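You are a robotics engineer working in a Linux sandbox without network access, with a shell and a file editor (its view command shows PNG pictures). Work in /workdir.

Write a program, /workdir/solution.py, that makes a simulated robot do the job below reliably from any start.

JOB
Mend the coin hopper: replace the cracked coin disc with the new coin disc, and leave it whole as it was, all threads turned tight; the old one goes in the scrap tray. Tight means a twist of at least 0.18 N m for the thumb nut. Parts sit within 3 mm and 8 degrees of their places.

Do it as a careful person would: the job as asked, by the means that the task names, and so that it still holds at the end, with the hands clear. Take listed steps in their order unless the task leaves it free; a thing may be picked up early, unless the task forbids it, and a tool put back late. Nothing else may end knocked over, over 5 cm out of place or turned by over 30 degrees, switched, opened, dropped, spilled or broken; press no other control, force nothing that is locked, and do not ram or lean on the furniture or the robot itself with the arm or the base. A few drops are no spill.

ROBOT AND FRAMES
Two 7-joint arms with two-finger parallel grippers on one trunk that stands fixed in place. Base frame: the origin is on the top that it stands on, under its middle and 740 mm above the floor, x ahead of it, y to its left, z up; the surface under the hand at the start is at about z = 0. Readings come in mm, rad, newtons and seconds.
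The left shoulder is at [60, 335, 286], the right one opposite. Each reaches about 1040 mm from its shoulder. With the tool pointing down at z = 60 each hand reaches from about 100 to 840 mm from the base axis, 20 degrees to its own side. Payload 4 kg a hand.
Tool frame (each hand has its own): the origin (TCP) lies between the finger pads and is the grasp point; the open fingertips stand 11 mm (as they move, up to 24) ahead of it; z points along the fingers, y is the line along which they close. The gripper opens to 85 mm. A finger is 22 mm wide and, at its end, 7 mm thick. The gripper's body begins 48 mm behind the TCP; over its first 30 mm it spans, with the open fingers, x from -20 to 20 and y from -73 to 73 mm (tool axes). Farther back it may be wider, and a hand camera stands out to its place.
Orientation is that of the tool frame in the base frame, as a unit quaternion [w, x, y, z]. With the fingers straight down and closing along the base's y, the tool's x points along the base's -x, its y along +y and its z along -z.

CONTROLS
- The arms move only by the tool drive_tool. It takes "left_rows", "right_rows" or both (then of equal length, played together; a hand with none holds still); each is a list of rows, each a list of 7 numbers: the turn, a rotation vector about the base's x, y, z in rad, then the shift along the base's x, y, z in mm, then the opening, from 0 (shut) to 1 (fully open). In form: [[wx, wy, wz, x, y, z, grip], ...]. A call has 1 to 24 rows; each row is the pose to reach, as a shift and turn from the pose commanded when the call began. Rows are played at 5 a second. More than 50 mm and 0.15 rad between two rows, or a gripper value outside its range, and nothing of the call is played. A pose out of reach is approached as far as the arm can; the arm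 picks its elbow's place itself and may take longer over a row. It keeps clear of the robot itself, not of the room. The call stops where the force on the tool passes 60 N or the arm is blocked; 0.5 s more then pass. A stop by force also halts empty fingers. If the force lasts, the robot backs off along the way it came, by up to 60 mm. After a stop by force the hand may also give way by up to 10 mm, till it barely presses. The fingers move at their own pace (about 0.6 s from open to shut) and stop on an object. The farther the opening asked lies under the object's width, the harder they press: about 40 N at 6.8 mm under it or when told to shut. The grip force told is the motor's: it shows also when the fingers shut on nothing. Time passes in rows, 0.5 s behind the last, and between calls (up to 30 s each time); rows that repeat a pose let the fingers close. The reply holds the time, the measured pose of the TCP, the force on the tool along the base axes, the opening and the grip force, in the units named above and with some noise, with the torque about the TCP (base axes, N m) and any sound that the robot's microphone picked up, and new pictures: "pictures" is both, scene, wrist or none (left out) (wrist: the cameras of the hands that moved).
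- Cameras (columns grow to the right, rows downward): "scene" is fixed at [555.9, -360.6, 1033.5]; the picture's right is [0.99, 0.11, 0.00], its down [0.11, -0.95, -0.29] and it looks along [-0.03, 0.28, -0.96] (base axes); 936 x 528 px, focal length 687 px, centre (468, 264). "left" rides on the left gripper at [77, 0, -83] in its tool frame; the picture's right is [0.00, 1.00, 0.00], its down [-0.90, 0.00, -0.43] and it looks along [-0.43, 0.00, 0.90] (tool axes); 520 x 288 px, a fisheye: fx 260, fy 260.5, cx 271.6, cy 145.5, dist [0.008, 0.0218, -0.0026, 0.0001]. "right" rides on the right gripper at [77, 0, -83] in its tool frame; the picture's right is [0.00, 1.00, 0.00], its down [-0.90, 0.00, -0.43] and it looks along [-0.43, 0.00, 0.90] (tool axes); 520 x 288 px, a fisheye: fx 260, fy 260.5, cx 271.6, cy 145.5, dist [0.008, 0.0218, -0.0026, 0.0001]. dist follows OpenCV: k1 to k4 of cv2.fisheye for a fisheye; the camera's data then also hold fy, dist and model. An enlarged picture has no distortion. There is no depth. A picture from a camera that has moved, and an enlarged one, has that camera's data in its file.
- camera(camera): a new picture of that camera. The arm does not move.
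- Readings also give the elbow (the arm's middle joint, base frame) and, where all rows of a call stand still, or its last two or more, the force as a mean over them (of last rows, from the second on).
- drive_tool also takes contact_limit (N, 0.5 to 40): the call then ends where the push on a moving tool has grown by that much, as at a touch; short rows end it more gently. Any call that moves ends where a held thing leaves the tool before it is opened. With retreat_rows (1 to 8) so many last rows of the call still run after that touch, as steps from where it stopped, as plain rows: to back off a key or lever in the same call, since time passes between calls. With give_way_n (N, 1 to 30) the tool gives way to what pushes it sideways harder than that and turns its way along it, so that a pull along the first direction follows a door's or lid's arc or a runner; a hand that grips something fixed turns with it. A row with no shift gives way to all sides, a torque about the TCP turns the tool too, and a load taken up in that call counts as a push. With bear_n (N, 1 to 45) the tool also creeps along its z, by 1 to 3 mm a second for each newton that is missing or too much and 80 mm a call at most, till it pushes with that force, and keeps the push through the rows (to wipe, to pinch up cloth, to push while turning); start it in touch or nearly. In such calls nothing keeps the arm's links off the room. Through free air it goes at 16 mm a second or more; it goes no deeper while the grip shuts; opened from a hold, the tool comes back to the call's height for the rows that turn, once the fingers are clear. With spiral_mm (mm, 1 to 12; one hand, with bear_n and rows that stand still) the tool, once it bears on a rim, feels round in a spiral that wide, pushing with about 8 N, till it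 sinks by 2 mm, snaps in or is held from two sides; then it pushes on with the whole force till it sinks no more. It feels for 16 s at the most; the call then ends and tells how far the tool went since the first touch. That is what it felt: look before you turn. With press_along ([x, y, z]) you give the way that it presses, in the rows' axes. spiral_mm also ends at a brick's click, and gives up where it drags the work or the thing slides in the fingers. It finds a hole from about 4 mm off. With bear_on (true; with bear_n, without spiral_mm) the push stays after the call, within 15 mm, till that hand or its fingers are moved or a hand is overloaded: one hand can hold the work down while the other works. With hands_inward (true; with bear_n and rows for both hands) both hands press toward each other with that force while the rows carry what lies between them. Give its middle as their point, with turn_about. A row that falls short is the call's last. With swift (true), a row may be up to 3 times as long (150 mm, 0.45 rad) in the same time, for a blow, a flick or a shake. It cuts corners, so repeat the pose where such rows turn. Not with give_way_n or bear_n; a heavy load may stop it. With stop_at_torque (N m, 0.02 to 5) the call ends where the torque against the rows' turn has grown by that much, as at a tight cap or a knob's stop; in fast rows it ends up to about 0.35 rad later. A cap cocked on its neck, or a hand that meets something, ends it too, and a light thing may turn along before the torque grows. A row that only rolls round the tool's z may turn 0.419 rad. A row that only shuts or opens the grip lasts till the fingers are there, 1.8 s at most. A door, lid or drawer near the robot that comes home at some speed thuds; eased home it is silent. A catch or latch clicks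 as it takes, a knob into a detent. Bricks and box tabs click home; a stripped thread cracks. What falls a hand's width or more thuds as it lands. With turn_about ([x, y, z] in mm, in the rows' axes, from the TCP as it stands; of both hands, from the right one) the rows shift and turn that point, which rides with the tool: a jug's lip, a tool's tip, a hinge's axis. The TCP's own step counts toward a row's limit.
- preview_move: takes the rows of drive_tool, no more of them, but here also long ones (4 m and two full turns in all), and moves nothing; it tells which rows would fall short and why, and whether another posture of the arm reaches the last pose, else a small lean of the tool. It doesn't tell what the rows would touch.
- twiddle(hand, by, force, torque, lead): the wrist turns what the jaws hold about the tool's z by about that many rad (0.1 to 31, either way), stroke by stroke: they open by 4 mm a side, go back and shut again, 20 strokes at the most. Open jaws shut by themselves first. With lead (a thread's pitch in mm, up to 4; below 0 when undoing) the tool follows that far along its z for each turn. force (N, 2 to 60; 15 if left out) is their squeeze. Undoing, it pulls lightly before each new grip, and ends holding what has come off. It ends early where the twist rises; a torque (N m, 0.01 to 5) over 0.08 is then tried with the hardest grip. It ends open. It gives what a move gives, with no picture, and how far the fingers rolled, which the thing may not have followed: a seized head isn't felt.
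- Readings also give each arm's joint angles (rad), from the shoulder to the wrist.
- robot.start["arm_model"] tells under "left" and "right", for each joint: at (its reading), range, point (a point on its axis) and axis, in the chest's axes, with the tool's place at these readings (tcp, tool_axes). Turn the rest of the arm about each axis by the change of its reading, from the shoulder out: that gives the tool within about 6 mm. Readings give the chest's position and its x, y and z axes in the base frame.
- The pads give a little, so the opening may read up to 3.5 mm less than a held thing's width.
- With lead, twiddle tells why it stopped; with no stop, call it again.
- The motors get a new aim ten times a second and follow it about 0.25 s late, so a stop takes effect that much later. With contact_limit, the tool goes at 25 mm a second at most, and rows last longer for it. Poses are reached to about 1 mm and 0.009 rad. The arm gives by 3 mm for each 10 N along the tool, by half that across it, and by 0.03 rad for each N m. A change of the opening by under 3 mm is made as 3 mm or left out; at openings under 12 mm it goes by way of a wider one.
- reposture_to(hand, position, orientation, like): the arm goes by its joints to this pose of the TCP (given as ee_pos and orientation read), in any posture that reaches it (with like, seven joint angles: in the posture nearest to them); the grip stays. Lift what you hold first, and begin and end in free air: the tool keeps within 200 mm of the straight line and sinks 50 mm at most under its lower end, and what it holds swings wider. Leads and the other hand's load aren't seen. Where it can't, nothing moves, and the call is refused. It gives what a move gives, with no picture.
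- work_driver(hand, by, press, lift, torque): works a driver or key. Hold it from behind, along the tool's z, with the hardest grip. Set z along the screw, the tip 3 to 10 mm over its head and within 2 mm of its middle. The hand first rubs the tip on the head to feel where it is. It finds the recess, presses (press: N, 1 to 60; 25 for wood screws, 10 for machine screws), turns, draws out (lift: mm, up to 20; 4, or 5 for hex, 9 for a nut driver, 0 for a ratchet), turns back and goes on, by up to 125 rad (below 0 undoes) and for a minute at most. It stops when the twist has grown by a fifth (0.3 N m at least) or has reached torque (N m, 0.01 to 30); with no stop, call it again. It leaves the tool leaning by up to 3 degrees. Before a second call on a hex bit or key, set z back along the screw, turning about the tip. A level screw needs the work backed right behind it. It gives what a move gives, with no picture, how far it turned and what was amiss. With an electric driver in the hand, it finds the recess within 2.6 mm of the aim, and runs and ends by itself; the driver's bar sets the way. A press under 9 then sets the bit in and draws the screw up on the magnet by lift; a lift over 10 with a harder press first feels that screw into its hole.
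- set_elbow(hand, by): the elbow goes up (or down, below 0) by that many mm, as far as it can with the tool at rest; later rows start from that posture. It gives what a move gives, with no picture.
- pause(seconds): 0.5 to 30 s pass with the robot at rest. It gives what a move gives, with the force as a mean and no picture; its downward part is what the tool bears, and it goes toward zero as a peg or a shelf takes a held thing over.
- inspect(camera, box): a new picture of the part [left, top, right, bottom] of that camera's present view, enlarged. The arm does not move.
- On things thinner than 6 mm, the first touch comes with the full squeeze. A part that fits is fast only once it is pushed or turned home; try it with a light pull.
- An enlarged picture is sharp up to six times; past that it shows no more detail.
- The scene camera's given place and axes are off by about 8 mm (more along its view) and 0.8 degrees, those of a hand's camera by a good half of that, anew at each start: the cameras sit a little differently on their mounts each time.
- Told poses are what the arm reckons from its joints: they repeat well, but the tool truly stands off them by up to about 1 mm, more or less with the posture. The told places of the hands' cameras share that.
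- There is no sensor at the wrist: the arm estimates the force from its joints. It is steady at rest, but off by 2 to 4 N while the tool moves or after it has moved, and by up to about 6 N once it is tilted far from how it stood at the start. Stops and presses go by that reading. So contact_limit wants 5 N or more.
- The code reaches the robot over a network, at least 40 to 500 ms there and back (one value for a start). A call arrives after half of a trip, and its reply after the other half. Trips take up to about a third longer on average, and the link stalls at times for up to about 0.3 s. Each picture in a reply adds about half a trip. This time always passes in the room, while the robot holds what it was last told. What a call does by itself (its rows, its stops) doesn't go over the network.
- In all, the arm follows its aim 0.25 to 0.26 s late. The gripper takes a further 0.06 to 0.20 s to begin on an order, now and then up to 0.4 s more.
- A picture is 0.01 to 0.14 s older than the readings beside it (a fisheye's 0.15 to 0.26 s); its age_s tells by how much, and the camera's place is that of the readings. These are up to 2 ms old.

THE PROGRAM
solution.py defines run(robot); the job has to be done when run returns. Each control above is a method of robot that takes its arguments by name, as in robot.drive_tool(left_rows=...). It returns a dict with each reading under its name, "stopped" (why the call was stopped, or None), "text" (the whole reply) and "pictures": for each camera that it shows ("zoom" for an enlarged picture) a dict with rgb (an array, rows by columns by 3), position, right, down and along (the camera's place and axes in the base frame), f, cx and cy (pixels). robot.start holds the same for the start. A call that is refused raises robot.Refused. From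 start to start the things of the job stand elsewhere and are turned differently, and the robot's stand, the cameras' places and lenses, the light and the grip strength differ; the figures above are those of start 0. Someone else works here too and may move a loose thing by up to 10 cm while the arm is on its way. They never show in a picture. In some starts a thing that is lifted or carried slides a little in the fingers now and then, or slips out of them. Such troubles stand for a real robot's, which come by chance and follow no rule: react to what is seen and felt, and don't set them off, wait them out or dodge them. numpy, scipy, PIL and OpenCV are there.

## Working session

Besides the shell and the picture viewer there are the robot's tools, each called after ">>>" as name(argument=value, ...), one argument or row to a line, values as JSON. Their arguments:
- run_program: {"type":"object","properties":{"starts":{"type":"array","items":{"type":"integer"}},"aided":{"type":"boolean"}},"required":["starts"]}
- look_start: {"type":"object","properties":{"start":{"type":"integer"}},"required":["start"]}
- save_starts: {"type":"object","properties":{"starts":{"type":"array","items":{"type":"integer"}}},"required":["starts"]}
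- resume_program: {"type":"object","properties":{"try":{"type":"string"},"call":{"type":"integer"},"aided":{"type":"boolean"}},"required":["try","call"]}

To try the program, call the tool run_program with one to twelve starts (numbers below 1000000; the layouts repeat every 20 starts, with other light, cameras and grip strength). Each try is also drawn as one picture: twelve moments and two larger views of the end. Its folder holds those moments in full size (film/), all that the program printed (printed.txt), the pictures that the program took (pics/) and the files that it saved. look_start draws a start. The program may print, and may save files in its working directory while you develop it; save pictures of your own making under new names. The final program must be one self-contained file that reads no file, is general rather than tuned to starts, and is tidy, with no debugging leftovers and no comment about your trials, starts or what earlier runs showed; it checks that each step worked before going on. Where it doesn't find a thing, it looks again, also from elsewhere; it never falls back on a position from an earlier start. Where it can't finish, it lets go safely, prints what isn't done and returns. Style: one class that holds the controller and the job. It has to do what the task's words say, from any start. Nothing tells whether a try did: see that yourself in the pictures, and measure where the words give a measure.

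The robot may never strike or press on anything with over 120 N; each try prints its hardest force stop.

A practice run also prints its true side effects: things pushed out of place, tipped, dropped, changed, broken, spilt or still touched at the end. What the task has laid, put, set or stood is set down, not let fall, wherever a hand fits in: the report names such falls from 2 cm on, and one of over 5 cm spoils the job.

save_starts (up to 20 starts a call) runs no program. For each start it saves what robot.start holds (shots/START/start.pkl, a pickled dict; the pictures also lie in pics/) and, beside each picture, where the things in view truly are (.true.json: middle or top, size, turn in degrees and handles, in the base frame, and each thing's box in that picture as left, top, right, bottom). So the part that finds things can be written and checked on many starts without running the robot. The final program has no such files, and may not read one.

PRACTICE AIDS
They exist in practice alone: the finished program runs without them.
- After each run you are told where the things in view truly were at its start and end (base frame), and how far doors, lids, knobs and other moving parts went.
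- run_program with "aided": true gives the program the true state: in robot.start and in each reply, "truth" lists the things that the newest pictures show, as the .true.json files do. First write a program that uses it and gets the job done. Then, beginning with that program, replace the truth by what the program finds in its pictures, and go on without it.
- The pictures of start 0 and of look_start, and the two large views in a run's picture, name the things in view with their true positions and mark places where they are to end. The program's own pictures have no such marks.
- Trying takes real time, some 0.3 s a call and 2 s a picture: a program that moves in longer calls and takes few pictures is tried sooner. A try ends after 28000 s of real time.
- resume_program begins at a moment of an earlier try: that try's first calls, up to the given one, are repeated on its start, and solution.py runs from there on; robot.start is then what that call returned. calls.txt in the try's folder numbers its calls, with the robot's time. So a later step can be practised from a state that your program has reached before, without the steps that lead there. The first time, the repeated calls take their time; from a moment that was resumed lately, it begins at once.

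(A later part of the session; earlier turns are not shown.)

```bash
cd /workdir; cat src/50_job.py
```

```text
class HopperRepair:
    """Holds the controller, what is known of the bench, and the steps of the job."""

    def __init__(self, robot):
        self.robot = robot
        self.things = make_things()
        self.trunk = trunk_solids()
        self.cameras = {name: Record(lens=make_view(picture), correction=ORIGIN)
                        for name, picture in robot.start["pictures"].items()}
        self.arms = {name: Record(name=name, shoulder=np.array(place, float), side=-np.sign(place[1]),
                                  held=None, hold=None, opening=FULL_OPENING, calibrated=False)
                     for name, place in SHOULDER.items()}
        self.read(robot.start)
        for arm in self.arms.values():
            arm.mount, arm.aim = inv(arm.pose) @ self.cameras[arm.name].lens.told, arm.pose
        self.main = None
        self.snapped = False

    # ------------------------------------------------------------ the job

    def run(self):
        things = self.things
        nuts = (things.first_nut, things.second_nut)
        steps = [("find the hopper", self.survey), ("calibrate the hand camera", self.prepare),
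                 ("find the new disc and the tray", self.find_spares)]
        steps += [(f"take off the {part.name}", self.take_off, part)
                  for part in (*nuts, things.bowl, things.cap, things.stirrer)]
        steps += [("lay the cracked disc in the scrap tray", self.scrap_old_disc)]
        steps += [(f"fit the {part.name}", self.put_on, part)
                  for part in (things.new, things.stirrer, things.cap, things.bowl, *nuts)]
        steps += [("clear the hands", self.withdraw)]
        for index, (title, step, *arguments) in enumerate(steps):
            try:
                self.attempt(title, step, arguments)
            except RuntimeError as trouble:
                self.let_go()
                print(f"Stopped: {trouble}. Not done:", "; ".join(s[0] for s in steps[index:]))
                return
        print("The hopper is mended.")

    def attempt(self, title, step, arguments):
        for number in range(7):
            try:
                if number:
                    self.recover()
                step(*arguments)
                print(f"Done: {title}.")
                return
            except (InterruptedError, self.robot.Refused) as trouble:
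                print(f"Trouble: {trouble}.")
        raise RuntimeError(f"too many tries to {title}")

    def survey(self):
        """Find the hopper and the leaflet, which also tells on which side the wall is."""
        hopper, leaflet = self.things.hopper, self.things.leaflet
        for roll in (None, 2.4, 0.8, -0.8, -2.4):
            for arm in self.arms.values() if roll else ():
                self.draw_in(arm, roll)
            views = {camera: self.picture(camera) for camera in ("scene", *self.arms)}
            for camera, view in views.items():
                if hopper.pose is None:
                    self.spot(hopper, camera, view, grid(600, 3) + (400, 0, 0))
            if hopper.pose is not None and self.spot_leaflet(views):
                if carry(inv(hopper.pose), leaflet.pose[:3, 3])[1] < 0:
                    hopper.pose = hopper.pose @ frame(yaw=TURN / 2)
                self.note_seats()
                return
        raise RuntimeError("the hopper or its leaflet can't be found")

    def note_seats(self):
        things = self.things
        offsets = {things.first_nut.name: STUD, things.second_nut.name: -STUD}
        for part in self.parts():
            part.seat = things.hopper.pose @ frame((offsets.get(part.name, 0), 0, SEAT[part.kind]))
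            if part is not things.new:
                part.pose, part.seated = part.seat, True

    def prepare(self):
        """Choose the arm for the hopper, and set the cameras right by what it measures there."""
        things = self.things
        if self.main is None:
            view = self.picture("scene")
            for thing in (things.new, things.tray):
                self.spot(thing, "scene", view, self.bench_places(thing))
            self.main = min(self.arms.values(), key=self.unfitness)
        before = things.hopper.pose
        self.park(self.other(self.main))
        self.calibrate(self.main, things.hopper)
        self.note_seats()
        if things.hopper.seen_by == "scene":
            slip, scene = things.hopper.pose @ inv(before), self.cameras["scene"]
            scene.correction = inv(scene.lens.told) @ slip @ scene.lens.told @ scene.correction
            for thing in (things.leaflet, things.new, things.tray):
                if thing.seen_by == "scene":
                    thing.pose = slip @ thing.pose

    def unfitness(self, arm):
        """How badly an arm is placed for the nuts, for the spares and for laying parts aside."""
        things = self.things
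        cost = sum(self.stroke_plan(arm, nut)[1] for nut in (things.first_nut, things.second_nut))
        for thing, penalty in ((things.new, 14), (things.tray, 7)):
            if thing.pose is not None:
                poses = upright_poses(arm, [thing.pose[:3, 3] + 80 * UP], np.arange(-2.4, 2.5, 0.8))
                cost += min(penalty, self.costs(arm, poses).min())
        places, solids = self.on_bench(grid(300, 30), 50), self.solids()
        handy = (distance(solids, places + 10 * UP) > 65) & (distance(solids, places + 220 * UP) > 110) \
            & (np.abs(norm((places - arm.shoulder)[:, :2], axis=1) - 490) < 190)
        return cost + 60 / (5 + handy.sum())

    def find_spares(self):
        for thing in (self.things.new, self.things.tray):
            if thing.pose is None:
                self.find(thing)

    def take_off(self, part):
        """Lay a part aside, and also any that has fallen onto something."""
        arm = self.main
        if part.seated:
            if part.kind == "nut":
                self.unscrew(part)
            else:
                self.take(part, [arm])
            self.set_aside(arm, arm)
        for stray in self.parts():
            if not stray.seated and not lies_flat(stray.pose) and self.take(stray, [arm], TILTS):
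                self.set_aside(arm, arm)

    def scrap_old_disc(self):
        old, tray = self.things.old, self.things.tray
        for _ in range(4):
            if self.lies_in_tray(old):
                return
            arms = [self.main] if old.seated else self.arms.values()
            arm = self.take(old, arms, TILTS, self.tray_places())
            if arm is None and not old.seated:
                raise RuntimeError("the scrap tray is out of reach")
            if arm is None:
                self.set_aside(self.take(old, [self.main]), self.other(self.main))
                continue
            self.bring_over(arm, self.tray_places(), 45)
            if self.measure(tray, arm.name, 30):
                self.set_down(arm, self.bring_over(arm, self.tray_places(), 45))
            else:
                self.set_aside(arm, arm)
                self.find(tray)
        if not self.lies_in_tray(old):
            raise InterruptedError("the cracked disc isn't in the tray")

    def tray_places(self):
        return [self.things.tray.pose @ frame(shift + TRAY_FLOOR * UP, yaw)
                for shift in grid(8, 8) for yaw in np.arange(18) * TURN / 18]

    def lies_in_tray(self, part):
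        place = carry(inv(self.things.tray.pose), part.pose[:3, 3])
        return lies_flat(part.pose) and np.abs(place[:2]).max() < 25

    def put_on(self, part):
        seats = [part.seat @ frame(yaw=k * TURN / 4) for k in range(4 if part.kind == "disc" else 1)]
        if not part.fitted:
            self.fetch(part, [] if part.kind == "nut" else seats)
            if part.kind == "nut":
                self.start_nut(part)
            else:
                self.slide_on(part, seats)
            part.seated = part.fitted = True
        if part.kind == "nut":
            self.tighten(part)
        self.check_seated(part)

    def fetch(self, part, seats):
        """Get a part upright into the main hand; if need be, it is first brought near or stood up."""
        for _ in range(6):
            if self.take(part, [self.main], (0,), seats):
                return
            fetcher = self.take(part, self.arms.values(), TILTS)
            if fetcher is None:
                break
            self.set_aside(fetcher, self.main)
        raise RuntimeError(f"the {part.name} is out of reach")

    def withdraw(self):
        self.travel(self.main, self.vantage(self.main, self.things.hopper.pose[:3, 3], 260))

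    # ------------------------------------------------------------ fitting parts

    def slide_on(self, part, seats):
        """Lower a held part over the spindle or the studs; where it hangs up, try a little aside."""
        arm = self.main
        seat = self.bring_over(arm, seats, self.entry_height(part) + 12)
        self.snapped = False
        for x, y, turn in 1.2 * np.vstack([np.zeros((2, 3)), np.eye(3), -np.eye(3)]):
            self.check_hold(arm, 0.2)
            if self.enter(arm, seat @ frame((x, y, 0), turn / part.shape.radius)):
                break
        else:
            raise InterruptedError(f"the {part.name} doesn't go down onto its seat")
        self.release(arm)
        part.seated = True
        if part.kind == "cap" and not self.snapped:
            self.snap_home(arm, part)

    def entry_height(self, part):
        """How far over its seat a part is free of what it sits on."""
        top = {"nut": STUD_TOP, "bowl": SEAT["cap"] + 19}.get(part.kind, PIN_TOP)
        return top - SEAT[part.kind]

    def enter(self, arm, seat):
        """Lower the held part onto its seat by feel, or else draw it back; tells whether it sits.

        The bowl isn't pressed to find its way in: held by its wall, it would tip.
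        """
        part, goal = arm.held, seat @ inv(arm.hold)
        ready = raised(goal, (STUD_TOP if part.kind in ("bowl", "nut") else PIN_TOP) + 3 - seat[2, 3])

        def sits():
            return (arm.pose @ arm.hold - seat)[2, 3] < (3.5 if part.kind == "cap" else 2)

        self.settle(arm, ready, 0.35)
        self.lower(arm, raised(goal, -3), 7)
        for force in (10, 16):
            if not sits() and part.kind != "bowl":
                self.play(arm, [arm.aim] * 2, bear_n=force, spiral_mm=4, press_along=[0, 0, -1])
        if not sits():
            self.slide(arm, raised(ready, 10), 6, rest=1)
        return sits()

    def snap_home(self, arm, cap):
        """Press the cap home with shut fingertips, as that can take more than a grip holds."""
        touch = arm.aim.copy()
        touch[:3, 3] = cap.seat[:3, 3] + (cap.shape.height + FINGERTIP) * UP
        self.set_jaws(arm, 0)
        self.slide(arm, raised(touch, 10), rest=1)
        self.lower(arm, raised(touch, -4), 7)
        for force in (20, 32, 45):
            if not self.snapped:
                self.play(arm, [arm.aim] * 5, bear_n=force)
        self.slide(arm, raised(touch, HOVER - 16), 15)
        self.set_jaws(arm, cap.opening)
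        if not self.snapped:
            raise InterruptedError("the cap doesn't snap home")

    def check_seated(self, part):
        arm = self.main
        if gap(arm.pose, part.seat) > 170:
            self.travel(arm, self.vantage(arm, part.seat[:3, 3], 110))
        part.pose = part.seat
        if not self.measure(part, arm.name, 3, LOOSE):
            part.lost, part.seated, part.fitted = True, False, False
            raise InterruptedError(f"the {part.name} isn't seen on its seat")
        miss = (part.pose - part.seat)[:3, 3]
        if norm(miss[:2]) > 2.2 or miss[2] > 2 or lean_of(part.pose) > 0.07:
            part.fitted = part.kind == "nut"
            raise InterruptedError(f"the {part.name} doesn't sit right")

    # ------------------------------------------------------------ the thumb nuts

    def stroke_plan(self, arm, nut):
        """How far the hand may roll either way on a nut, and the cost; rolling swings the elbow."""
        plans = []
        for half in (1.6, 1.0, 0.6):
            poses = upright_poses(arm, [nut.seat[:3, 3] + 36 * UP], np.linspace(-half, half, 13))
            swing = 0.25 + 0.55 * half
            cost = self.costs(arm, poses, nut.opening, (-swing, swing), skip=self.assembly()).max()
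            plans.append((half, cost + 3 / half))
        return min(plans, key=lambda plan: plan[1])

    def grip_on_stud(self, nut, roll):
        """The hand turns a nut at one height all along its thread, just clear of the bowl."""
        height = SEAT["nut"] + THREAD_TURNS * PITCH + nut.tips + FINGERTIP
        return upright_poses(self.main, [(*nut.pose[:2, 3], height)], [roll])[0]

    def stroke(self, arm, nut, angle, opening, sink=None):
        """Set the jaws, then roll them about the nut's axis, along the thread's lead."""
        arm.opening = opening
        axis = frame(nut.seat[:3, 3])
        rise = PITCH * angle / TURN if sink is None else -sink
        off_axis = norm((arm.aim - axis)[:2, 3])
        count = math.ceil(abs(angle) / np.clip(1.2 / (off_axis + 0.1), 0.148, 0.4))
        return self.play(arm, [axis @ frame(rise * share * UP, angle * share) @ inv(axis) @ arm.aim
                               for share in (0, *np.arange(1, count + 1) / count, 1)])

    def swing_back(self, arm, nut, roll):
        """Let go of a nut on its stud and roll the open hand round it."""
        arm.opening = nut.opening
        now = self.coordinates(arm)[3]
        rolls = np.linspace(now, roll, math.ceil(abs(roll - now) / 0.4) + 1)
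        self.play(arm, [arm.aim] + [self.grip_on_stud(nut, each) for each in (*rolls, roll)])
        self.trim(arm)

    def holds_fast(self, arm):
        """Pull lightly at what the hand grips."""
        start, aim = arm.pose, arm.aim
        self.slide(arm, raised(aim, 6), 2.5, contact_limit=9)
        fast = (arm.pose - start)[2, 3] < 2.5
        if fast:
            self.slide(arm, aim)
        return fast

    def reach_for_nut(self, nut):
        """Bring the open fingers round a nut on its stud, with the hand midway in its roll."""
        arm = self.main
        self.travel(arm, raised(self.grip_on_stud(nut, 0), HOVER), nut.opening)
        if not self.measure(nut, arm.name, 4, LOOSE):
            raise InterruptedError(f"the {nut.name} isn't seen on its stud")
        nut.seat = frame((*nut.pose[:2, 3], SEAT["nut"]))
        nut.pose = raised(nut.seat, max(0, nut.pose[2, 3] - SEAT["nut"] - 0.6))
        self.descend(arm, self.grip_on_stud(nut, 0))

    def unscrew(self, nut):
        arm = self.main
        half = self.stroke_plan(arm, nut)[0]
        self.reach_for_nut(nut)
        while True:
            self.swing_back(arm, nut, -half)
            self.stroke(arm, nut, 2 * half, 0)
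            self.check_grip(arm, nut)
            nut.pose = raised(nut.pose, PITCH * 2 * half / TURN)
            turns = (nut.pose - nut.seat)[2, 3] / PITCH
            if turns > THREAD_TURNS - 0.3 and not self.holds_fast(arm):
< truncated lines 322-696 >
..., 2.5, 0.8), aside=0):
        """A pose from which the hand camera has a good view of a point, if there is one."""
        points = [point + offset + UP * height * share
                  for offset in grid(200, 40) for share in (1, 0.8, 1.25)]
        poses = upright_poses(arm, points, rolls)
        seen = np.array([carry(inv(pose), point) for pose in poses])
        ahead, across = ((seen[:, :2] - (77, 0)) / (seen[:, 2:] + 83)).T
        costs = ((ahead + 0.3) / 0.22) ** 2 + ((across - aside) / 0.2) ** 2 \
            + 8 * np.abs(seen[:, 2] / height - 1) + self.costs(arm, poses, FULL_OPENING)
        costs[(ahead > -0.08) | (ahead < -0.95) | (np.abs(across) > 0.85)] = np.inf
        number = self.cheapest(arm, poses, costs, FULL_OPENING)
        return None if number is None else poses[number]

    def calibrate(self, arm, thing):
        """Find how the hand camera truly sits, from views of one thing with the hand rolled round."""
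        camera, sightings = self.cameras[arm.name], []
        way = -1 if self.coordinates(arm)[3] < 0 else 1
        views = ((2.2, 1.0, 0.15), (0.75, 0.65, -0.15), (-0.75, 1.0, -0.15), (-2.2, 0.65, 0.15))
        for roll, share, aside in views:
            pose = self.vantage(arm, thing.pose[:3, 3] + UP * thing.shape.height * 0.7, 170 * share,
                                way * roll + np.array([0, -0.35, 0.35]), aside)
            if pose is None:
                continue
            self.travel(arm, pose, FULL_OPENING)
            view, found = self.sight(thing, arm.name, thing.pose, 16 if sightings else 50, LOOSE)
            if found:
                sightings.append((view.told, inv(view.pose) @ found.pose))
                camera.correction, thing.pose, misfit = solve_hand_eye(sightings, thing.pose, thing.shape)
        if len(sightings) < 2 or misfit > 6:
            raise InterruptedError(f"the views of the {thing.name} are too few or don't agree")
        arm.calibrated = True

    # ------------------------------------------------------------ keeping clear

    def parts(self):
        return [thing for thing in vars(self.things).values() if thing.width]

    def assembly(self):
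        return [self.things.hopper] + [part for part in self.parts() if part.seated]

    def other(self, arm):
        return self.arms["left" if arm.name == "right" else "right"]

    def solids(self, skip=()):
        """All that stands on the bench, but for what is skipped or held."""
        skip = [thing.name for thing in (*skip, *(arm.held for arm in self.arms.values())) if thing]
        solids = self.trunk + [placed(solid, thing.pose) for thing in vars(self.things).values()
                               if thing.pose is not None and not thing.lost and thing.name not in skip
                               for solid in thing.bulk]
        if self.things.leaflet.pose is not None:
            wall = BENCH[1, 1]
            solids.append(block(self.things.hopper.pose, (-1500, wall, 0), (1500, wall + 500, 1000)))
        return solids

    def arm_solids(self, arm):
        wrist = carry(arm.pose, (0, 0, -HAND))
        return [rod(arm.shoulder, arm.elbow, 52), rod(arm.elbow, wrist, 52)] \
            + [block(arm.pose, ball[:3], ball[:3], ball[3]) for ball in hand_balls(arm.width)]

    def clearance(self, arm, poses, solids, opening, swings=(-0.5, 0.5), load=()):
        """The room round each ball of arm, hand and load; fingers and load need less of it."""
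        middles, radii = body_balls(arm, poses, opening, swings, load)
        room = distance(solids, middles) - radii
        return np.where(radii > 20, np.minimum(room, middles[..., 2] - radii + 10), 1.6 * room)

    def costs(self, arm, poses, opening=36, swings=(-0.5, 0.5), skip=()):
        """How awkward poses are: cramped, near the end of the reach or far rolled."""
        reach = reach_left(arm, poses)
        costs = np.full(len(poses), np.inf)
        if (reach > 0).any():
            poses = poses[reach > 0]
            room = self.clearance(arm, poses, self.solids(skip), opening, swings).min(1)
            rolls = coordinates_of(arm, poses)[:, 3]
            costs[reach > 0] = np.where(room > 2, (np.maximum(0, 45 - room) / 9) ** 2, np.inf) \
                + (np.maximum(0, 45 - reach[reach > 0]) / 18) ** 2 + (rolls / 2) ** 2
        return costs

    def cheapest(self, arm, poses, costs, opening):
        """The number of the cheapest pose, if any; a tight way adds to it and to those like it."""
        tolls, tried = np.zeros(len(poses)), {}
        for _ in range(12):
            number = np.argmin(costs + tolls)
            if number in tried or not np.isfinite(costs[number] + tolls[number]):
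                break
            route = self.route(arm, poses[number], opening)
            unlike = np.abs(poses - poses[number])
            alike = (unlike[:, :3, 3].max(1) < 65) & (unlike[:, :3, :3].max((1, 2)) < 0.8)
            tolls[alike] = (max(0, route.lack - 4) / 4) ** 2 if route else np.inf
            tried[number] = costs[number] + tolls[number]
        return min((number for number in tried if np.isfinite(tried[number])), key=tried.get,
                   default=None)

    def park(self, arm, busy=()):
        """Lift an arm out of the way of the other's work on the hopper and at other poses."""
        things = self.things
        places = [thing.pose[:3, 3] * (1, 1, 0) + 150 * UP
                  for thing in (things.first_nut, things.second_nut, things.new, things.tray)
                  if thing.pose is not None]
        self.unwind(arm)
        self.go_aloft(arm, [*upright_poses(self.other(arm), places, [0]), *busy])

    def go_aloft(self, arm, busy):
        """Lift a hand to a place near by that is clear of the other arm at some poses."""
        other = self.other(arm)
        work = body_balls(other, np.array(busy), 60, (-0.9, 0.9))[0].reshape(-1, 3)
        roll = np.clip(self.coordinates(arm)[3], -2.6, 2.6)
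        poses = poses_at(arm, np.array([(bearing, FOREARM + 80, PARKED, roll, 0, 0)
                                        for bearing in np.arange(-1.5, 1.55, 0.1)]))
        middles = body_balls(arm, poses, arm.opening, (0,))[0]
        apart = norm(middles[:, :, None] - work, axis=-1).min((1, 2))
        costs = self.costs(arm, poses, arm.opening, (-0.15, 0.15)) \
            + (np.maximum(0, 300 - apart) / 40) ** 2 \
            + norm(poses[:, :3, 3] - arm.pose[:3, 3], axis=1) / 200
        self.raise_elbow(arm, 25)
        for pose in poses[costs.argsort()][:np.isfinite(costs).sum()]:
            route = self.route(arm, pose, arm.opening, self.arm_solids(other))
            if route:
                self.take_route(arm, route, arm.opening)
                return self.raise_elbow(arm, 25)
        raise InterruptedError(f"the {arm.name} arm can't make way")

    def unwind(self, arm):
        """Turn the joints of a shoulder back if they have gone round."""
        if arm.joints[1] > 0 and abs(arm.joints[2]) < 2.2:
            return
        self.go_aloft(arm, [self.other(arm).pose])
        bearing, _, _, roll = self.coordinates(arm)[:4] * arm.side
        self.read(self.robot.reposture_to(
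            hand=arm.name, position=arm.pose[:3, 3].tolist(),
            orientation=np.roll(Rotation.from_matrix(arm.pose[:3, :3]).as_quat(), 1).tolist(),
            like=[float(bearing), 0.25, 0, 1.3, 0, 1.6, float(roll)]))
        arm.aim = arm.pose

    def draw_in(self, arm, roll):
        """Lift a hand and draw it in towards its shoulder, which is safe on an unknown bench."""
        now = self.coordinates(arm)
        high = np.array([now[0], min(now[1], 540), PARKED, *now[3:]])
        self.follow(arm, leg_poses(arm, now, high))
        self.follow(arm, leg_poses(arm, high, np.array([now[0], 320, PARKED, roll, 0, 0])), rest=2)

    # ------------------------------------------------------------ moving

    def coordinates(self, arm):
        """The hand's present coordinates; the last joint tells how far round it has rolled."""
        now = coordinates_of(arm, arm.pose[None])[0]
        joint = arm.joints[6] * arm.side
        now[3] = joint + wrap(now[3] - joint)
        return now

    def travel(self, arm, goal, opening=None):
        """Go to a pose through free air, once the other arm is out of the way."""
        if goal is None:
            raise InterruptedError("there is no place for the hand")
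        self.unwind(arm)
        other, opening = self.other(arm), arm.opening if opening is None else opening
        room = self.clearance(arm, np.array([goal, raised(goal, 100)]), self.arm_solids(other), 60)
        if other.pose[2, 3] < PARKED - 50 or room.min() < 50:
            self.park(other, [goal])
        route = self.route(arm, goal, opening, self.arm_solids(other))
        barred = None if route else self.route(arm, goal, opening)
        if barred:
            self.park(other, [goal, *np.vstack(barred.legs)[::3]])
            route = self.route(arm, goal, opening, self.arm_solids(other))
        if not route:
            raise InterruptedError("there is no clear way for the arm")
        self.take_route(arm, route, opening)

    def take_route(self, arm, route, opening):
        """Follow a route; the jaws open only on its last leg."""
        arm.opening = min(opening, arm.opening)
        for leg in route.legs[:-1]:
            self.follow(arm, leg, route.most_roll)
        arm.opening = opening
        self.follow(arm, route.legs[-1], route.most_roll, rest=2)

    def route(self, arm, goal, opening, obstacles=()):
        """The lowest way with room enough, or else the one that lacks the least, if there is any."""
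        solids, opening = [*self.solids(), *obstacles], max(arm.width, opening)
        load = carry(arm.hold, outline(arm.held)) if arm.held else ()

        def room(poses, swing):
            return np.c_[self.clearance(arm, poses, solids, opening, (-swing, swing), load),
                         20 * reach_left(arm, poses) + 30].min(0)

        ends = np.array([arm.pose, goal])
        needed, wanted = np.minimum(2, room(ends, 0.1) - 5), np.minimum(25, room(ends, 0.5) - 2)
        best = None
        for corners in ways(self.coordinates(arm), coordinates_of(arm, goal[None])[0]):
            legs = [leg_poses(arm, *pair) for pair in zip(corners, corners[1:])
                    if np.abs(np.subtract(*pair) * (400, 1, 1, 100, 100, 100)).max() > 0.3]
            poses = np.vstack([[arm.pose], *legs, [goal]])
            poses = np.vstack([poses, (poses[1:] + poses[:-1]) / 2])
            lack = (wanted - room(poses, 0.5)).max()
            if (not best or lack < best.lack - 3) and (room(poses, 0.1) > needed).all():
                roomy = (room(poses, 1.1) > wanted).all()
                best = Record(legs=legs or [[goal]], most_roll=1.4 if roomy else 0.55, lack=lack)
                if lack < 0:
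                    break
        return best

    def follow(self, arm, poses, most_roll=0.55, rest=0):
        """Pass through poses, raising the elbow again wherever rolling the hand has swung it."""
        batch = []
        for number, pose in enumerate(poses, 1):
            batch.append(pose)
            rolled = wrap(coordinates_of(arm, pose[None])[0, 3] - self.coordinates(arm)[3])
            if number == len(poses) or len(batch) == 20 or abs(rolled) > most_roll:
                self.play(arm, batch + [pose] * rest * (number == len(poses)))
                self.raise_elbow(arm)
                self.trim(arm)
                batch = []

    def raise_elbow(self, arm, slack=60):
        """Bring the elbow back to the top of its circle, where it has swung aside."""
        for _ in range(3):
            (angle, radius), before = elbow_swing(arm), arm.elbow
            if abs(angle) * radius > slack:
                self.read(self.robot.set_elbow(hand=arm.name, by=300))
            if norm(arm.elbow - before) < 5:
                return

    def slide(self, arm, goal, step=42, rest=0, **options):
        """Go straight to a pose."""
        count = math.ceil(max(gap(arm.aim, goal) / step, norm(turn_between(arm.aim, goal)) / 0.13))
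        count = min(max(count, 1), 24 - rest)
        poses = between(arm.aim, goal, np.arange(1, count + 1) / count)
        return self.play(arm, poses + [goal] * rest, **options)

    def lower(self, arm, goal, limit):
        """Go down to a pose by feel; tells whether something has held the hand up."""
        stopped = self.slide(arm, goal, 4, contact_limit=limit)["stopped"]
        if not stopped and (arm.pose - goal)[2, 3] < 1.8:
            return False
        self.ease(arm)
        return True

    def ease(self, arm):
        """Take the push off a hand that is held up."""
        if (arm.pose - arm.aim)[2, 3] > 1:
            self.play(arm, [raised(arm.aim, (arm.pose - arm.aim)[2, 3] - 0.3)])

    def settle(self, arm, goal, tolerance):
        """Go to a pose close by, and correct what the arm falls short."""
        for _ in range(4):
            if gap(arm.pose, goal) > tolerance or norm(turn_between(arm.pose, goal)) > 0.015:
                self.slide(arm, goal, 12, rest=1)
                self.trim(arm)

    def trim(self, arm):
        """In free air, count a part of what the hand is off its aim as lasting."""
        arm.aim = between(arm.aim, arm.pose, [0.4])[0]

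    def set_jaws(self, arm, opening):
        arm.opening = opening
        self.play(arm, [arm.aim])

    def play(self, arm, poses, **options):
        """Pass through poses, and notice a lost part or a stop that wasn't asked for."""
        rows = [[*turn_between(arm.aim, pose), *(pose - arm.aim)[:3, 3], arm.opening / FULL_OPENING]
                for pose in poses]
        reply = self.read(self.robot.drive_tool(**{f"{arm.name}_rows": np.array(rows).tolist()},
                                                **options))
        self.snapped |= "snap" in str(reply.get("heard"))
        short = "out of reach" in reply["text"]
        arm.aim = arm.pose if reply["stopped"] or short or "bear_n" in options else poses[-1]
        part = arm.held
        if part is not None and arm.width < max(2, part.width - 8):
            arm.held, part.pose, part.seated, part.lost = None, arm.pose @ arm.hold, False, True
            raise InterruptedError(f"the {part.name} slipped out of the fingers")
        if short or reply["stopped"] and not options:
            raise InterruptedError(reply["stopped"] or f"the {arm.name} arm falls short")
        return reply

    def read(self, reply):
        for name, arm in self.arms.items():
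            w, x, y, z = reply[f"{name}_orientation"]
            arm.pose = motion([*reply[f"{name}_ee_pos"], *Rotation.from_quat([x, y, z, w]).as_rotvec()])
            arm.width, arm.torque = reply[f"{name}_grip_width"], reply[f"{name}_torque"]
            arm.joints, arm.elbow = reply[f"{name}_joint angles"], np.array(reply[f"{name}_elbow"])
        return reply


def run(robot):
    HopperRepair(robot).run()
```

```bash
cd /workdir; sed -n 320,700p src/50_job.py
```

```text
            turns = (nut.pose - nut.seat)[2, 3] / PITCH
            if turns > THREAD_TURNS - 0.3 and not self.holds_fast(arm):
                break
            if turns > THREAD_TURNS + 2:
                raise InterruptedError(f"the {nut.name} doesn't come off")
        arm.held, arm.hold, nut.seated = nut, inv(grip_on(nut, 0, 0)), False
        self.slide(arm, raised(arm.aim, 14))

    def start_nut(self, nut):
        """Set a held nut on its stud and turn it till the thread has taken."""
        arm = self.main
        half = self.stroke_plan(arm, nut)[0]
        rest = nut.seat[:3, 3] + THREAD_TURNS * PITCH * UP
        tool = upright_poses(arm, [rest], [0])[0]
        self.bring_over(arm, [frame(rest, yaw_of(tool @ arm.hold))], 24)
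        self.stroke(arm, nut, half, 0, 0)
        self.check_hold(arm, 0.05)
        if not self.enter(arm, frame(rest, yaw_of(arm.pose @ arm.hold))):
            raise InterruptedError(f"the {nut.name} doesn't go onto its stud")
        for _ in range(3):
            self.stroke(arm, nut, -2 * half, 0, 1 + PITCH * 2 * half / TURN)
            if self.holds_fast(arm):
                nut.pose, arm.held = frame(rest - UP * PITCH * 2 * half / TURN), None
                return self.set_jaws(arm, nut.opening)
            self.lower(arm, raised(arm.aim, -9), 7)
            self.stroke(arm, nut, 2 * half, 0, 0)
        raise InterruptedError(f"the thread of the {nut.name} doesn't take")

    def tighten(self, nut):
        """Run a nut down with a light grip, then turn it with the hardest till that slips."""
        arm = self.main
        half = self.stroke_plan(arm, nut)[0]
        if gap(arm.pose, self.grip_on_stud(nut, 0)) > 6:
            self.reach_for_nut(nut)
        tight_rounds = 0
        for _ in range(math.ceil((THREAD_TURNS + 3) * TURN / (2 * half))):
            left = (nut.pose - nut.seat)[2, 3]
            self.swing_back(arm, nut, half)
            if left > 0.1 * PITCH:
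                self.stroke(arm, nut, -2 * half, nut.width - 5)
                self.check_grip(arm, nut)
                nut.pose = raised(nut.seat, max(0, left - PITCH * 2 * half / TURN))
                continue
            self.stroke(arm, nut, -2 * half, 0, 0)
            self.check_grip(arm, nut)
            tight_rounds += self.bears_twist(arm, nut)
            if tight_rounds == 2:
                return self.slide(arm, raised(arm.aim, HOVER), rest=1)
        raise InterruptedError(f"the {nut.name} doesn't get tight")

    def bears_twist(self, arm, nut):
        """Whether a nut resists with more than the twist asked for.

        The twist is the torque that goes as the jaws open. It swings as the fingers ride over the
        nut's ribs, so it is tried at several places.
        """
        self.swing_back(arm, nut, 0.5)
        for _ in range(9):
            self.stroke(arm, nut, -0.11, 0, 0)
            gripping = arm.torque[2]
            self.set_jaws(arm, nut.opening)
            if gripping - arm.torque[2] > 1.2 * TIGHT:
                return True
        return False

    # ------------------------------------------------------------ picking and placing

    def take(self, part, arms, tilts=(0,), places=()):
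        """Pick a part up so that it can be put at one of the places; gives the arm, if any can."""
        for _ in range(6):
            arm, grip = self.choose_grip(part, arms, tilts, places)
            if arm is None:
                return None
            expected = part.pose
            if not arm.calibrated:
                self.calibrate(arm, part)
            self.travel(arm, raised(part.pose @ grip, HOVER), part.opening)
            if not self.measure(part, arm.name, 3 if part.seated else 14):
                if part.seated:
                    raise InterruptedError(f"the {part.name} isn't seen on the hopper")
                self.find(part, lost=True)
            elif gap(expected, part.pose) < 10 and norm(turn_between(expected, part.pose)) < 0.2:
                break
        else:
            raise InterruptedError(f"the {part.name} isn't where it was seen")
        self.descend(arm, part.pose @ grip)
        self.set_jaws(arm, 0)
        self.check_grip(arm, part)
        arm.held, arm.hold = part, inv(arm.pose) @ part.pose
        if part.seated:
            self.lift_off(arm, part)
        else:
            self.slide(arm, raised(arm.aim, 25 if part.pose[2, 3] < 2 else HOVER), 20)
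        return arm

    def lift_off(self, arm, part):
        """Draw a part straight up from the hopper, noting exactly where it sat."""
        things = self.things
        if part is things.cap and gap(part.pose, part.seat) < 1.5:
            for mate in (things.new, things.old, things.stirrer, things.cap):
                mate.seat = frame((*part.pose[:2, 3], SEAT[mate.kind]), yaw_of(mate.seat))
        start = arm.aim
        self.slide(arm, raised(start, 18), 4)
        part.seated = False
        self.slide(arm, raised(start, self.entry_height(part) + 14), 14)
        self.check_hold(arm, 0.6)

    def choose_grip(self, part, arms, tilts, places):
        best = (np.inf, None, None)
        skip = self.assembly() if part.seated else [part]
        lift = max(HOVER, self.entry_height(part) + 14 if part.seated else 0)
        for arm in arms:
            for tilt in tilts:
                grips = grips_from_above(part, part.pose, tilt, askew=len(tilts) > 1)
                if not len(grips):
                    continue
                costs = self.dip_costs(arm, part.pose @ grips, part.opening, skip, lift) \
                    + 30 * abs(tilt) + 12 * (arm is not self.main)
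                if costs.min() >= best[0]:
                    continue
                if len(places) > 4:
                    costs += self.place_costs(arm, part, inv(grips[0]), places).min()
                elif places:
                    costs += [self.place_costs(arm, part, inv(grip), places).min() for grip in grips]
                number = self.cheapest(arm, raised(part.pose @ grips, HOVER),
                                       np.where(costs < best[0], costs, np.inf), part.opening)
                if number is not None:
                    best = (costs[number], arm, grips[number])
        return best[1:]

    def place_costs(self, arm, part, hold, places):
        on_hopper = places[0][2, 3] > 30
        skip = [part, *self.assembly()] if on_hopper else [part]
        lift = self.entry_height(part) + 12 if on_hopper else 0
        return self.dip_costs(arm, np.array(places) @ inv(hold), part.opening, skip, max(HOVER, lift))

    def dip_costs(self, arm, poses, opening, skip, lift):
        """The cost of coming straight down to each of some poses."""
        return np.maximum(self.costs(arm, poses, opening, skip=skip),
                          self.costs(arm, raised(poses, lift), opening, skip=skip))

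    def bring_over(self, arm, places, height, extra=0):
        """Carry the held part to some height over the handiest of some places, and tell which."""
        poses = np.array(places) @ inv(arm.hold)
        costs = self.place_costs(arm, arm.held, arm.hold, places) + extra \
            + 0.5 * np.abs(coordinates_of(arm, poses)[:, 3] - self.coordinates(arm)[3])
        number = self.cheapest(arm, raised(poses, height), costs, arm.opening)
        if number is None:
            raise InterruptedError(f"the {arm.held.name} can't be put down as it is held")
        self.travel(arm, raised(poses[number], height))
        return places[number]

    def set_aside(self, arm, taker):
        """Set the held part down on a free place of the bench, in easy reach of the next taker."""
        part = arm.held
        solids = self.solids([part]) + [placed(block(ORIGIN, (-63, -63, 0), (63, 63, 35)),
                                               self.things.tray.pose)]
        points = self.on_bench(grid(500, 24), part.shape.radius + 50)
        cramped = crowding(distance(solids, points + 10 * UP) - min(part.shape.radius, 52))
        points, cramped = points[cramped < np.inf], cramped[cramped < np.inf]
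        way, inward = points - part.seat[:3, 3], (self.things.hopper.pose - part.seat)[:3, 3]
        away = norm(way, axis=1) / 60 + 5 * (unit(way)[:, :2] @ inward[:2] > 55)
        for worker in (arm,) if taker is arm else (arm, taker):
            radius = norm((points - worker.shoulder)[:, :2], axis=1)
            poses = upright_poses(worker, points + (part.tips + FINGERTIP) * UP, (-1.2, 0, 1.2))
            costs = self.dip_costs(worker, poses, part.opening, [part], HOVER).reshape(-1, 3).min(1)
            away += (np.maximum(0, np.abs(radius - 490) - 120) / 40) ** 2 + np.minimum(costs, 300)
        order, posture = np.argsort(away + cramped)[:60], resting(part, arm.hold)
        places = [frame(point, math.atan2(*(point - arm.shoulder)[1::-1]) + roll) @ posture
                  for point in points[order] for roll in np.arange(-2.4, 2.5, 0.6)]
        room = distance(solids, np.array([carry(place, outline(part)) for place in places])).min(1)
        extra = np.repeat(away[order], 9) + crowding(room)
        if not lies_flat(posture):
            extra += np.min([self.place_costs(taker, part, inv(grip), places)
                             for tilt in (-TURN / 8, TURN / 8)
                             for grip in grips_from_above(part, posture, tilt)], axis=0)
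        self.set_down(arm, self.bring_over(arm, places, 25, extra))

    def set_down(self, arm, place):
        part = arm.held
        self.check_hold(arm, 0.6)
        goal = place @ inv(arm.hold)
        self.slide(arm, raised(goal, 9), 12, contact_limit=9)
        if not any(self.lower(arm, raised(goal, -depth), limit) and (arm.pose - goal)[2, 3] < 3
                   for depth, limit in ((4, 6), (9, 9))):
            raise InterruptedError(f"the {part.name} doesn't come to rest where it should")
        self.release(arm)
        part.pose = place
        if not self.measure(part, arm.name, 8):
            self.find(part, lost=True)

    def release(self, arm):
        part, arm.held = arm.held, None
        part.pose = arm.pose @ arm.hold
        self.set_jaws(arm, part.opening)
        self.slide(arm, raised(arm.aim, HOVER), 22, rest=2)
        self.trim(arm)

    def descend(self, arm, goal):
        """Bring the open fingers down round a part, feeling for anything in the way."""
        self.slide(arm, raised(goal, 28), rest=1)
        self.trim(arm)
        if self.lower(arm, goal, 8) and self.lower(arm, goal, 12):
            raise InterruptedError("the fingers met something on their way down")
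        self.settle(arm, goal, 1)

    def check_grip(self, arm, part):
        if not part.width - 3 < arm.width < part.width + 3:
            raise InterruptedError(f"the fingers aren't on the {part.name} as they should be")

    def check_hold(self, arm, most_lean):
        """Measure how the held part lies in the fingers."""
        part = arm.held
        view = self.zoom(arm.name, arm.pose @ arm.hold, part, 6) or self.picture(arm.name)
        tool = view.told @ inv(arm.mount)
        freedom = (2, 2, 3, 0.03, 0.03, 0.1)
        found = fit(view, part.shape, tool @ arm.hold, freedom, 2)
        if found.share < 0.6:
            pivots = [tool @ frame((0, 0, 18)) @ motion([0, 0, 0, 0, angle, 0]) @ frame((0, 0, -18))
                      @ arm.hold for angle in np.arange(-0.6, 0.61, 0.1)]
            poses = [turned for pose in pivots for turned in turned_copies(part.shape, pose, 0.2)]
            offsets = grid(12, 1.5)[:, [0, 2, 1]] @ tool[:3, :3].T
            found = max([found] + [fit(view, part.shape, pose, freedom, 2)
                                   for pose in search(view, part.shape, poses, offsets, 1.5)],
                        key=lambda result: result.share)
        if found.share < 0.45:
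            raise InterruptedError(f"the {part.name} isn't seen in the fingers")
        before, arm.hold = arm.hold, inv(tool) @ found.pose
        if lean_of(inv(before) @ arm.hold) > most_lean:
            raise InterruptedError(f"the {part.name} has slid in the fingers")

    # ------------------------------------------------------------ troubles

    def recover(self):
        """Free the hands, and find whatever has gone astray."""
        for arm in self.arms.values():
            if arm.held is None and arm.opening < 30:
                self.set_jaws(arm, 35)
            if arm.pose[2, 3] < 160:
                self.slide(arm, raised(arm.pose, min(60, 165 - arm.pose[2, 3])), 15)
            if arm.held is not None:
                self.set_aside(arm, self.main)
        for part in self.parts():
            if part.lost and not self.find_on_hopper(part):
                self.find(part, lost=True)

    def find_on_hopper(self, part):
        """Look whether a part that was lost over its seat has fallen back onto it."""
        arm = self.main
        if norm((part.pose - part.seat)[:2, 3]) > 20:
            return False
        if gap(arm.pose, part.seat) > 170:
            self.travel(arm, self.vantage(arm, part.seat[:3, 3], 110))
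        for height in range(0, self.entry_height(part) + 1, 12):
            pose = frame(part.seat[:3, 3] + height * UP, yaw_of(part.pose))
            found = self.sight(part, arm.name, pose, 8, LOOSE)[1]
            if found and found.share > 0.6 and norm((found.pose - part.seat)[:2, 3]) < 5:
                part.pose, part.seated, part.lost = found.pose, True, False
                return True
        return False

    def let_go(self):
        """End safely: nothing held, and the hands lifted clear."""
        for action in (self.recover, self.withdraw) if self.main else ():
            try:
                action()
            except (InterruptedError, RuntimeError, self.robot.Refused) as trouble:
                print(f"Trouble: {trouble}.")

    # ------------------------------------------------------------ looking

    def picture(self, camera):
        reply = self.robot.camera(camera=camera)
        return self.view_of(camera, reply["pictures"][camera])

    def view_of(self, camera, picture):
        view = make_view(picture, self.cameras[camera].correction)
        if camera in self.arms:
            arm = self.arms[camera]
            view.hidden = finger_blocks(view.told @ inv(arm.mount), arm.width)
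        return view

    def zoom(self, camera, pose, thing, margin):
        """An enlarged picture of a thing at a pose, or None if that lies out of the camera's view."""
        lens = self.cameras[camera].lens
        told = self.arms[camera].pose @ self.arms[camera].mount if camera in self.arms else lens.told
        points = carry(pose, thing.shape.edges[::3, :3])
        points = (points[:, None] + margin * np.vstack([np.eye(3), -np.eye(3)])).reshape(-1, 3)
        pixels = project(lens, points, told @ self.cameras[camera].correction)
        if inside(lens, pixels).mean() < 0.4:
            return None
        size = np.array(lens.rgb.shape[1::-1])
        box = np.r_[np.maximum(pixels.min(0) - 3, 0), np.minimum(pixels.max(0) + 4, size - 1)]
        reply = self.robot.inspect(camera=camera, box=[int(value) for value in box])
        return self.view_of(camera, reply["pictures"]["zoom"])

    def sight(self, thing, camera, pose, reach, freedom):
        """A close look for a thing within some reach of a pose: the view and the fit, if good."""
        view = self.zoom(camera, pose, thing, reach + 3)
        if view is None:
            return None, None
        for arm in self.arms.values():
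            if arm.held is not None:
                view.hidden += [placed(solid, arm.pose @ arm.hold) for solid in arm.held.bulk]
        found = locate(view, thing.shape, pose, reach, freedom)
        good = found.share > (0.58 if freedom is TUMBLED else 0.45) and found.shown > 0.25
        return view, found if good else None

    def measure(self, thing, camera, reach, freedom=LYING):
        """Set a thing's pose right by a close look; tells whether it is there."""
        if not thing.seated and not lies_flat(thing.pose):
            freedom = TUMBLED
        found = self.sight(thing, camera, thing.pose, reach, freedom)[1]
        if found:
            thing.pose = found.pose
        return found is not None

    def spot(self, thing, camera, view, places):
        """Look for a thing among places in a wide picture, and make sure of it in a close one."""
        shape, step = thing.shape, max(3, thing.shape.step)
        reach, freedom = (14, TUMBLED) if thing.lost else (9, ROUGH)
        others = self.solids([thing, self.things.bowl]) if thing.lost else []
        places = in_sight(view, coloured_places(view, shape, places), others)
        poses = turned_copies(shape, frame(yaw=0 if thing.pose is None else yaw_of(thing.pose)))
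        for guess in search(view, shape, poses, places, step, 3, 40):
            close, found = self.sight(thing, camera, guess, reach, freedom)
            if not found or thing is self.things.hopper and found.share < 0.62:
                continue
            floor = lowest(shape, found.pose) if thing.lost and camera != "scene" else guess[2, 3]
            pose = grounded(close, shape, found.pose, floor if floor > 8 else 0)
            if distance(others, carry(pose, shape.height / 2 * UP)) > 0:
                thing.pose, thing.seen_by, thing.lost = pose, camera, False
                return True
        return False

    def spot_leaflet(self, views):
        """Look for the leaflet on either side of the hopper, and trust the best view of it."""
        leaflet, shape = self.things.leaflet, self.things.leaflet.shape
        sides = [turned_copies(shape, self.things.hopper.pose @ frame(yaw=yaw) @ frame((0, 170, 0)), 0.4)
                 for yaw in (0, TURN / 2)]
        fits = [(fit(view, shape, pose, ROUGH, 7), camera) for camera, view in views.items()
                for poses in sides for pose in search(view, shape, poses, grid(200, 5), 5)]
        best, camera = max(fits, key=lambda entry: entry[0].share ** 2 * entry[0].shown)
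        if best.share > 0.55 and best.shown > 0.3:
            leaflet.pose, leaflet.seen_by = grounded(views[camera], shape, best.pose), camera
        return leaflet.pose is not None

    def bench_places(self, thing):
        """Where a thing could lie: beside all that is known or, if it is lost, on the hopper."""
        offsets = grid(750, 3)
        offsets[(np.abs(offsets[:, :2]) < BODY[:2]).all(1), 2] = BODY[2] if thing.lost else 0
        places, skip = self.on_bench(offsets, 0), [thing, self.things.bowl, *self.assembly()[1:]]
        return places[distance(self.solids(skip), places + 12 * UP) > 6]

    def on_bench(self, offsets, margin):
        within = ((offsets[:, :2] > BENCH[0] + margin) & (offsets[:, :2] < BENCH[1] - margin)).all(1)
        return carry(self.things.hopper.pose, offsets[within])

    def find(self, thing, lost=False):
        """Search the bench for a thing: from where the hand is, from the scene, then from above."""
        arm, hopper, thing.lost = self.main, self.things.hopper, lost
        places = self.bench_places(thing)
        posts = self.on_bench(grid(500, 220), 120)
        last = (hopper.pose if thing.pose is None else thing.pose)[:3, 3] * (1, 1, 0)
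        posts = [None, last, *posts[np.argsort(norm(posts - last, axis=1))]]
        for number, post in enumerate(posts):
            if post is not None:
                pose = self.vantage(arm, post, 240)
                if pose is None:
                    continue
                self.travel(arm, pose, FULL_OPENING)
            for camera in (arm.name, "scene") if number < 4 else (arm.name,):
                if self.spot(thing, camera, self.picture(camera), places):
                    return
        raise RuntimeError(f"the {thing.name} can't be found")

    def vantage(self, arm, point, height, rolls=np.arange(-2.4, 2.5, 0.8), aside=0):
        """A pose from which the hand camera has a good view of a point, if there is one."""
        points = [point + offset + UP * height * share
                  for offset in grid(200, 40) for share in (1, 0.8, 1.25)]
        poses = upright_poses(arm, points, rolls)
```

```bash
cd /workdir; cat dev/tail.py dev/drops.py; cat dev/show.sh; cat dev/mockall.sh; cat src/00_head.py
```

```text
# ======================= DEBUG TAIL =======================
import builtins, time, traceback, sys, os
np.set_printoptions(precision=1, suppress=True, linewidth=220)
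_log = open('log.txt', 'w')
def L(*a): builtins.print(*a, file=_log, flush=True)
def print(*a):
    L('>>>', *a)
    if not str(a[0]).startswith('Done'): builtins.print(*a)
NAMES = {'new coin disc': 'coin disc', 'bowl': 'hopper bowl', 'hopper': 'hopper bowl', 'first thumb nut': 'thumb nut', 'second thumb nut': 'thumb nut', 'leaflet': 'coin hopper leaflet'}
class Proxy:
    def __init__(s, robot):
        s.r = robot; s.start = robot.start; s.Refused = robot.Refused; s.n = 0; s.truth = robot.start.get('truth') or []; s.t = 0; s.pics = 0
    def __getattr__(s, name):
        def call(**k):
            r = getattr(s.r, name)(**k); s.n += 1
            if r.get('truth'): s.truth = r['truth']
            s.t = r.get('t', s.t)
            st = '/'.join([f.name for f in traceback.extract_stack()[:-1] if f.name not in ('run', 'attempt', 'drive', 'play', 'wrapped', '<module>', '<genexpr>', '<listcomp>')][-3:])
            if name in ('camera', 'inspect'):
                s.pics += 1; L(s.n, name, k, st, 'pic', s.pics); return r
            h = 'left' if 'left_rows' in k or k.get('hand') == 'left' or (name == 'pause' and s.job.main.name == 'left') else 'right'
            rows = k.get(h + '_rows'); A = s.job.arms[h]
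            ex = [l for l in r['text'].split('\n') if not l.startswith(('left', 'right', 'chest', 't:', 'stopped', 'truth'))]
            w, x, y, z = r[h + '_orientation']; P = motion([*r[h + '_ee_pos'], *Rotation.from_quat([x, y, z, w]).as_rotvec()])
            B = Record(shoulder=A.shoulder, pose=P, elbow=np.array(r[h + '_elbow'])); c = coordinates_of(B, P[None])[0]
            err = (P[:3, 3] - A.aim[:3, 3] - rows[-1][3:6]) if rows else ''
            L(s.n, f'{s.t:.0f}s', h[0], st, len(rows) if rows else name, {a: b for a, b in k.items() if 'rows' not in a and a != 'hand'} or '', P[:3, 3], f'r{c[3]:.2f} l{norm(c[4:]):.2f} sw{elbow_swing(B)[0]:.2f} j{r[h + "_joint angles"][0]:.1f},{r[h + "_joint angles"][1]:.1f},{r[h + "_joint angles"][2]:.1f}', 'e', err,
              'F', r[h + '_wrist_force'], 'Tz', r[h + '_torque'][2], 'w', r[h + '_grip_width'], 'g', r[h + '_grasp_force'], 'STOP ' + r['stopped'][:260] if r['stopped'] else '', *[e[:200] for e in ex if not e.startswith('stops so')])
            if 'heard' in r['text']: L('   HEARD', repr(r.get('heard')))
            return r
        return call
def _truth(job, thing, pose):
    c = [t for t in job.robot.truth if t['name'] == NAMES.get(thing.name, thing.name) and 'centre' in t]
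    if not c: return ''
    mid = carry(pose, (0, 0, thing.shape.height / 2 if thing.kind != 'hopper' else 81))
    t = min(c, key=lambda t: norm(mid - t['centre']))
    return f"err {mid - t['centre']} yaw {math.degrees(wrap(yaw_of(pose) - math.radians(t['yaw']), thing.shape.period or 1e-9)):.1f} tilt {t['tilt']}"
_fit = fit; _best = [0, 0]
def fit(*a, **k):
    r = _fit(*a, **k)
    if r.share > _best[0]: _best[:] = r.share, r.shown
    return r
def _wrap(name):
    f = getattr(HopperRepair, name)
    def wrapped(self, *a, **k):
        _best[:] = 0, 0; t = time.process_time()
        try: r = f(self, *a, **k)
        finally:
            if name == 'check_hold' and a[0].held:
                A = a[0]; L('   HOLD', A.held.name, f'share {_best[0]:.2f}/{_best[1]:.2f}', A.hold[:3, 3], f'lean {math.degrees(lean_of(A.pose @ A.hold)):.1f}', _truth(self, A.held, A.pose @ A.hold))
        if name == 'sight':
            L('   SIGHT', a[0].name, f'share {_best[0]:.2f}/{_best[1]:.2f} cpu {time.process_time() - t:.1f}', *((r[1].pose[:3, 3], f'{math.degrees(yaw_of(r[1].pose)):.1f} lean {math.degrees(lean_of(r[1].pose)):.1f}', _truth(self, a[0], r[1].pose)) if r[1] else ('NONE',)))
        if name == 'spot_leaflet': L('   LEAFLET', r, _best, r and self.things.leaflet.pose[:2, 3], [t['centre'] for t in self.robot.truth if 'leaflet' in t['name']])
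        if name == 'bears_twist': L('   TWIST', r)
        if name == 'calibrate': C = self.cameras[a[0].name].correction; L('   CAL', C[:3, 3], np.degrees(turn_between(ORIGIN, C)), a[1].pose[:3, 3], _truth(self, a[1], a[1].pose))
        return r
    setattr(HopperRepair, name, wrapped)
for _n in ('sight', 'check_hold', 'spot_leaflet', 'bears_twist', 'calibrate'): _wrap(_n)
def run(robot):
    p = Proxy(robot); p.job = HopperRepair(p)
    try: p.job.run()
    except Exception: L(traceback.format_exc()); raise
    builtins.print(f't {p.t:.0f} calls {p.n} pics {p.pics} cpu {time.process_time():.0f} main {p.job.main.name}')

# ======================= DROP INJECTION (experiments only) =======================
_play = HopperRepair.play
_D = Record(rng=None, part=None, left=None, count={})
DROP_P = 0.6
def play(self, arm, poses, **options):
    D = _D
    if D.rng is None: D.rng = np.random.default_rng(int(abs(self.robot.start['left_ee_pos'][0] * 10)))
    part = arm.held
    if part is not D.part:
        D.part, D.left = part, None
        if part is not None and D.count.get((part.name, part.seated), 0) < 1 and D.rng.random() < DROP_P:
            D.left = int(D.rng.integers(2, 13))
    free = part is not None and not part.seated and not options and gap(poses[-1], arm.aim) > 8
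    if free and D.left is not None:
        if D.left >= len(poses): D.left -= len(poses)
        else:
            k = D.left; D.left = None; key = (part.name, False); D.count[key] = D.count.get(key, 0) + 0.5
            rows = [[*turn_between(arm.aim, p), *(p - arm.aim)[:3, 3], (0 if i < k - 1 else part.width + 8) / 85] for i, p in enumerate(poses[:k + 2])]
            self.read(self.robot.drive_tool(**{f"{arm.name}_rows": np.array(rows).tolist()})); arm.aim = poses[:k + 2][-1]
            self.robot.pause(seconds=2)
            for cam in ('scene', arm.name):
                self.robot.camera(camera=cam)
                L('   DROP', part.name, cam, 'from', carry(inv(self.things.hopper.pose), (arm.pose @ arm.hold)[:3, 3]).round(), 'to',
                  [(carry(inv(self.things.hopper.pose), t['centre']).round(), t['tilt']) for t in self.robot.truth if t['name'] == NAMES.get(part.name, part.name) and 'centre' in t])
            return _play(self, arm, [arm.aim])
    return _play(self, arm, poses, **options)
HopperRepair.play = play
#!/bin/bash
# show.sh run [grep-v]: compact log
grep -v "raise_elbow" /workdir/runs/$1/log.txt | sed -E 's/ Tz \S+//; s/\{.camera.*\} //; s/  +/ /g; s/stopped in row ([0-9]+) \((left|right) hand\)//; s/; the commanded pose is now the measured one//; s/\[ /[/g' | cut -c1-${W:-200}
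cd /workdir; B=${B:-0}
(timeout 570 python3 dev/mock.py $(seq $B $((B+9))) "$@" > /tmp/a.txt &  timeout 570 python3 dev/mock.py $(seq $((B+10)) $((B+19))) "$@" > /tmp/b.txt; wait); cat /tmp/a.txt /tmp/b.txt | grep -v "is mended" | uniq | cut -c1-240
"""Mend the coin hopper: replace its cracked coin disc and put it together again.

Things are found by fitting models of their edges to pictures. One arm does all work on the
hopper, after calibrating its hand camera there; the other is parked, and helps only with a disc
or tray that the first can't reach. Lengths are in mm, angles in rad and poses are 4x4 matrices.

A step that goes amiss raises InterruptedError and is tried again once the hand is free and every
part is accounted for. RuntimeError ends the job.
"""
import math
from types import SimpleNamespace as Record

import cv2
import numpy as np
from numpy.linalg import inv, norm
from scipy.optimize import least_squares
from scipy.spatial.transform import Rotation

TURN = 2 * math.pi
UP = np.array([0.0, 0.0, 1.0])
ORIGIN = np.eye(4)

# The hopper's x runs through both studs, its y towards the leaflet and the wall behind it.
BODY, STUD = np.array([108, 58, 54]), 88
SEAT = {"disc": 46, "stirrer": 65, "cap": 80, "bowl": 54, "nut": 58}
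PIN_TOP, STUD_TOP, TRAY_FLOOR = 92, 70, 4
PITCH, THREAD_TURNS, TIGHT = 1.0, 6, 0.18
BENCH = np.array([[-630, -380], [630, 450]])
PAGE_LEAN = math.radians(60)

# The arms.
SHOULDER = {"left": (60, 335, 286), "right": (60, -335, 286)}
UPPER_ARM, FOREARM, HAND = 421, 314, 310
FINGERTIP, FULL_OPENING = 24, 85
DOWN = np.diag([1.0, -1.0, -1.0, 1.0])
HOVER, PARKED = 45, 400
TILTS = np.radians([0, 12, -12, 22, -22, 31, -31, 40, -40, 45, -45, 90, -90, 135, -135])

# How far a fit may shift and turn a thing: on the table, about level, seen roughly, or fallen.
LYING = (4, 4, 0.001, 1e-5, 1e-5, 0.1)
LOOSE = (4, 4, 4, 0.02, 0.02, 0.1)
ROUGH = (4, 4, 15, 0.02, 0.02, 0.1)
TUMBLED = (8, 8, 8, 0.15, 0.15, 0.1)
```

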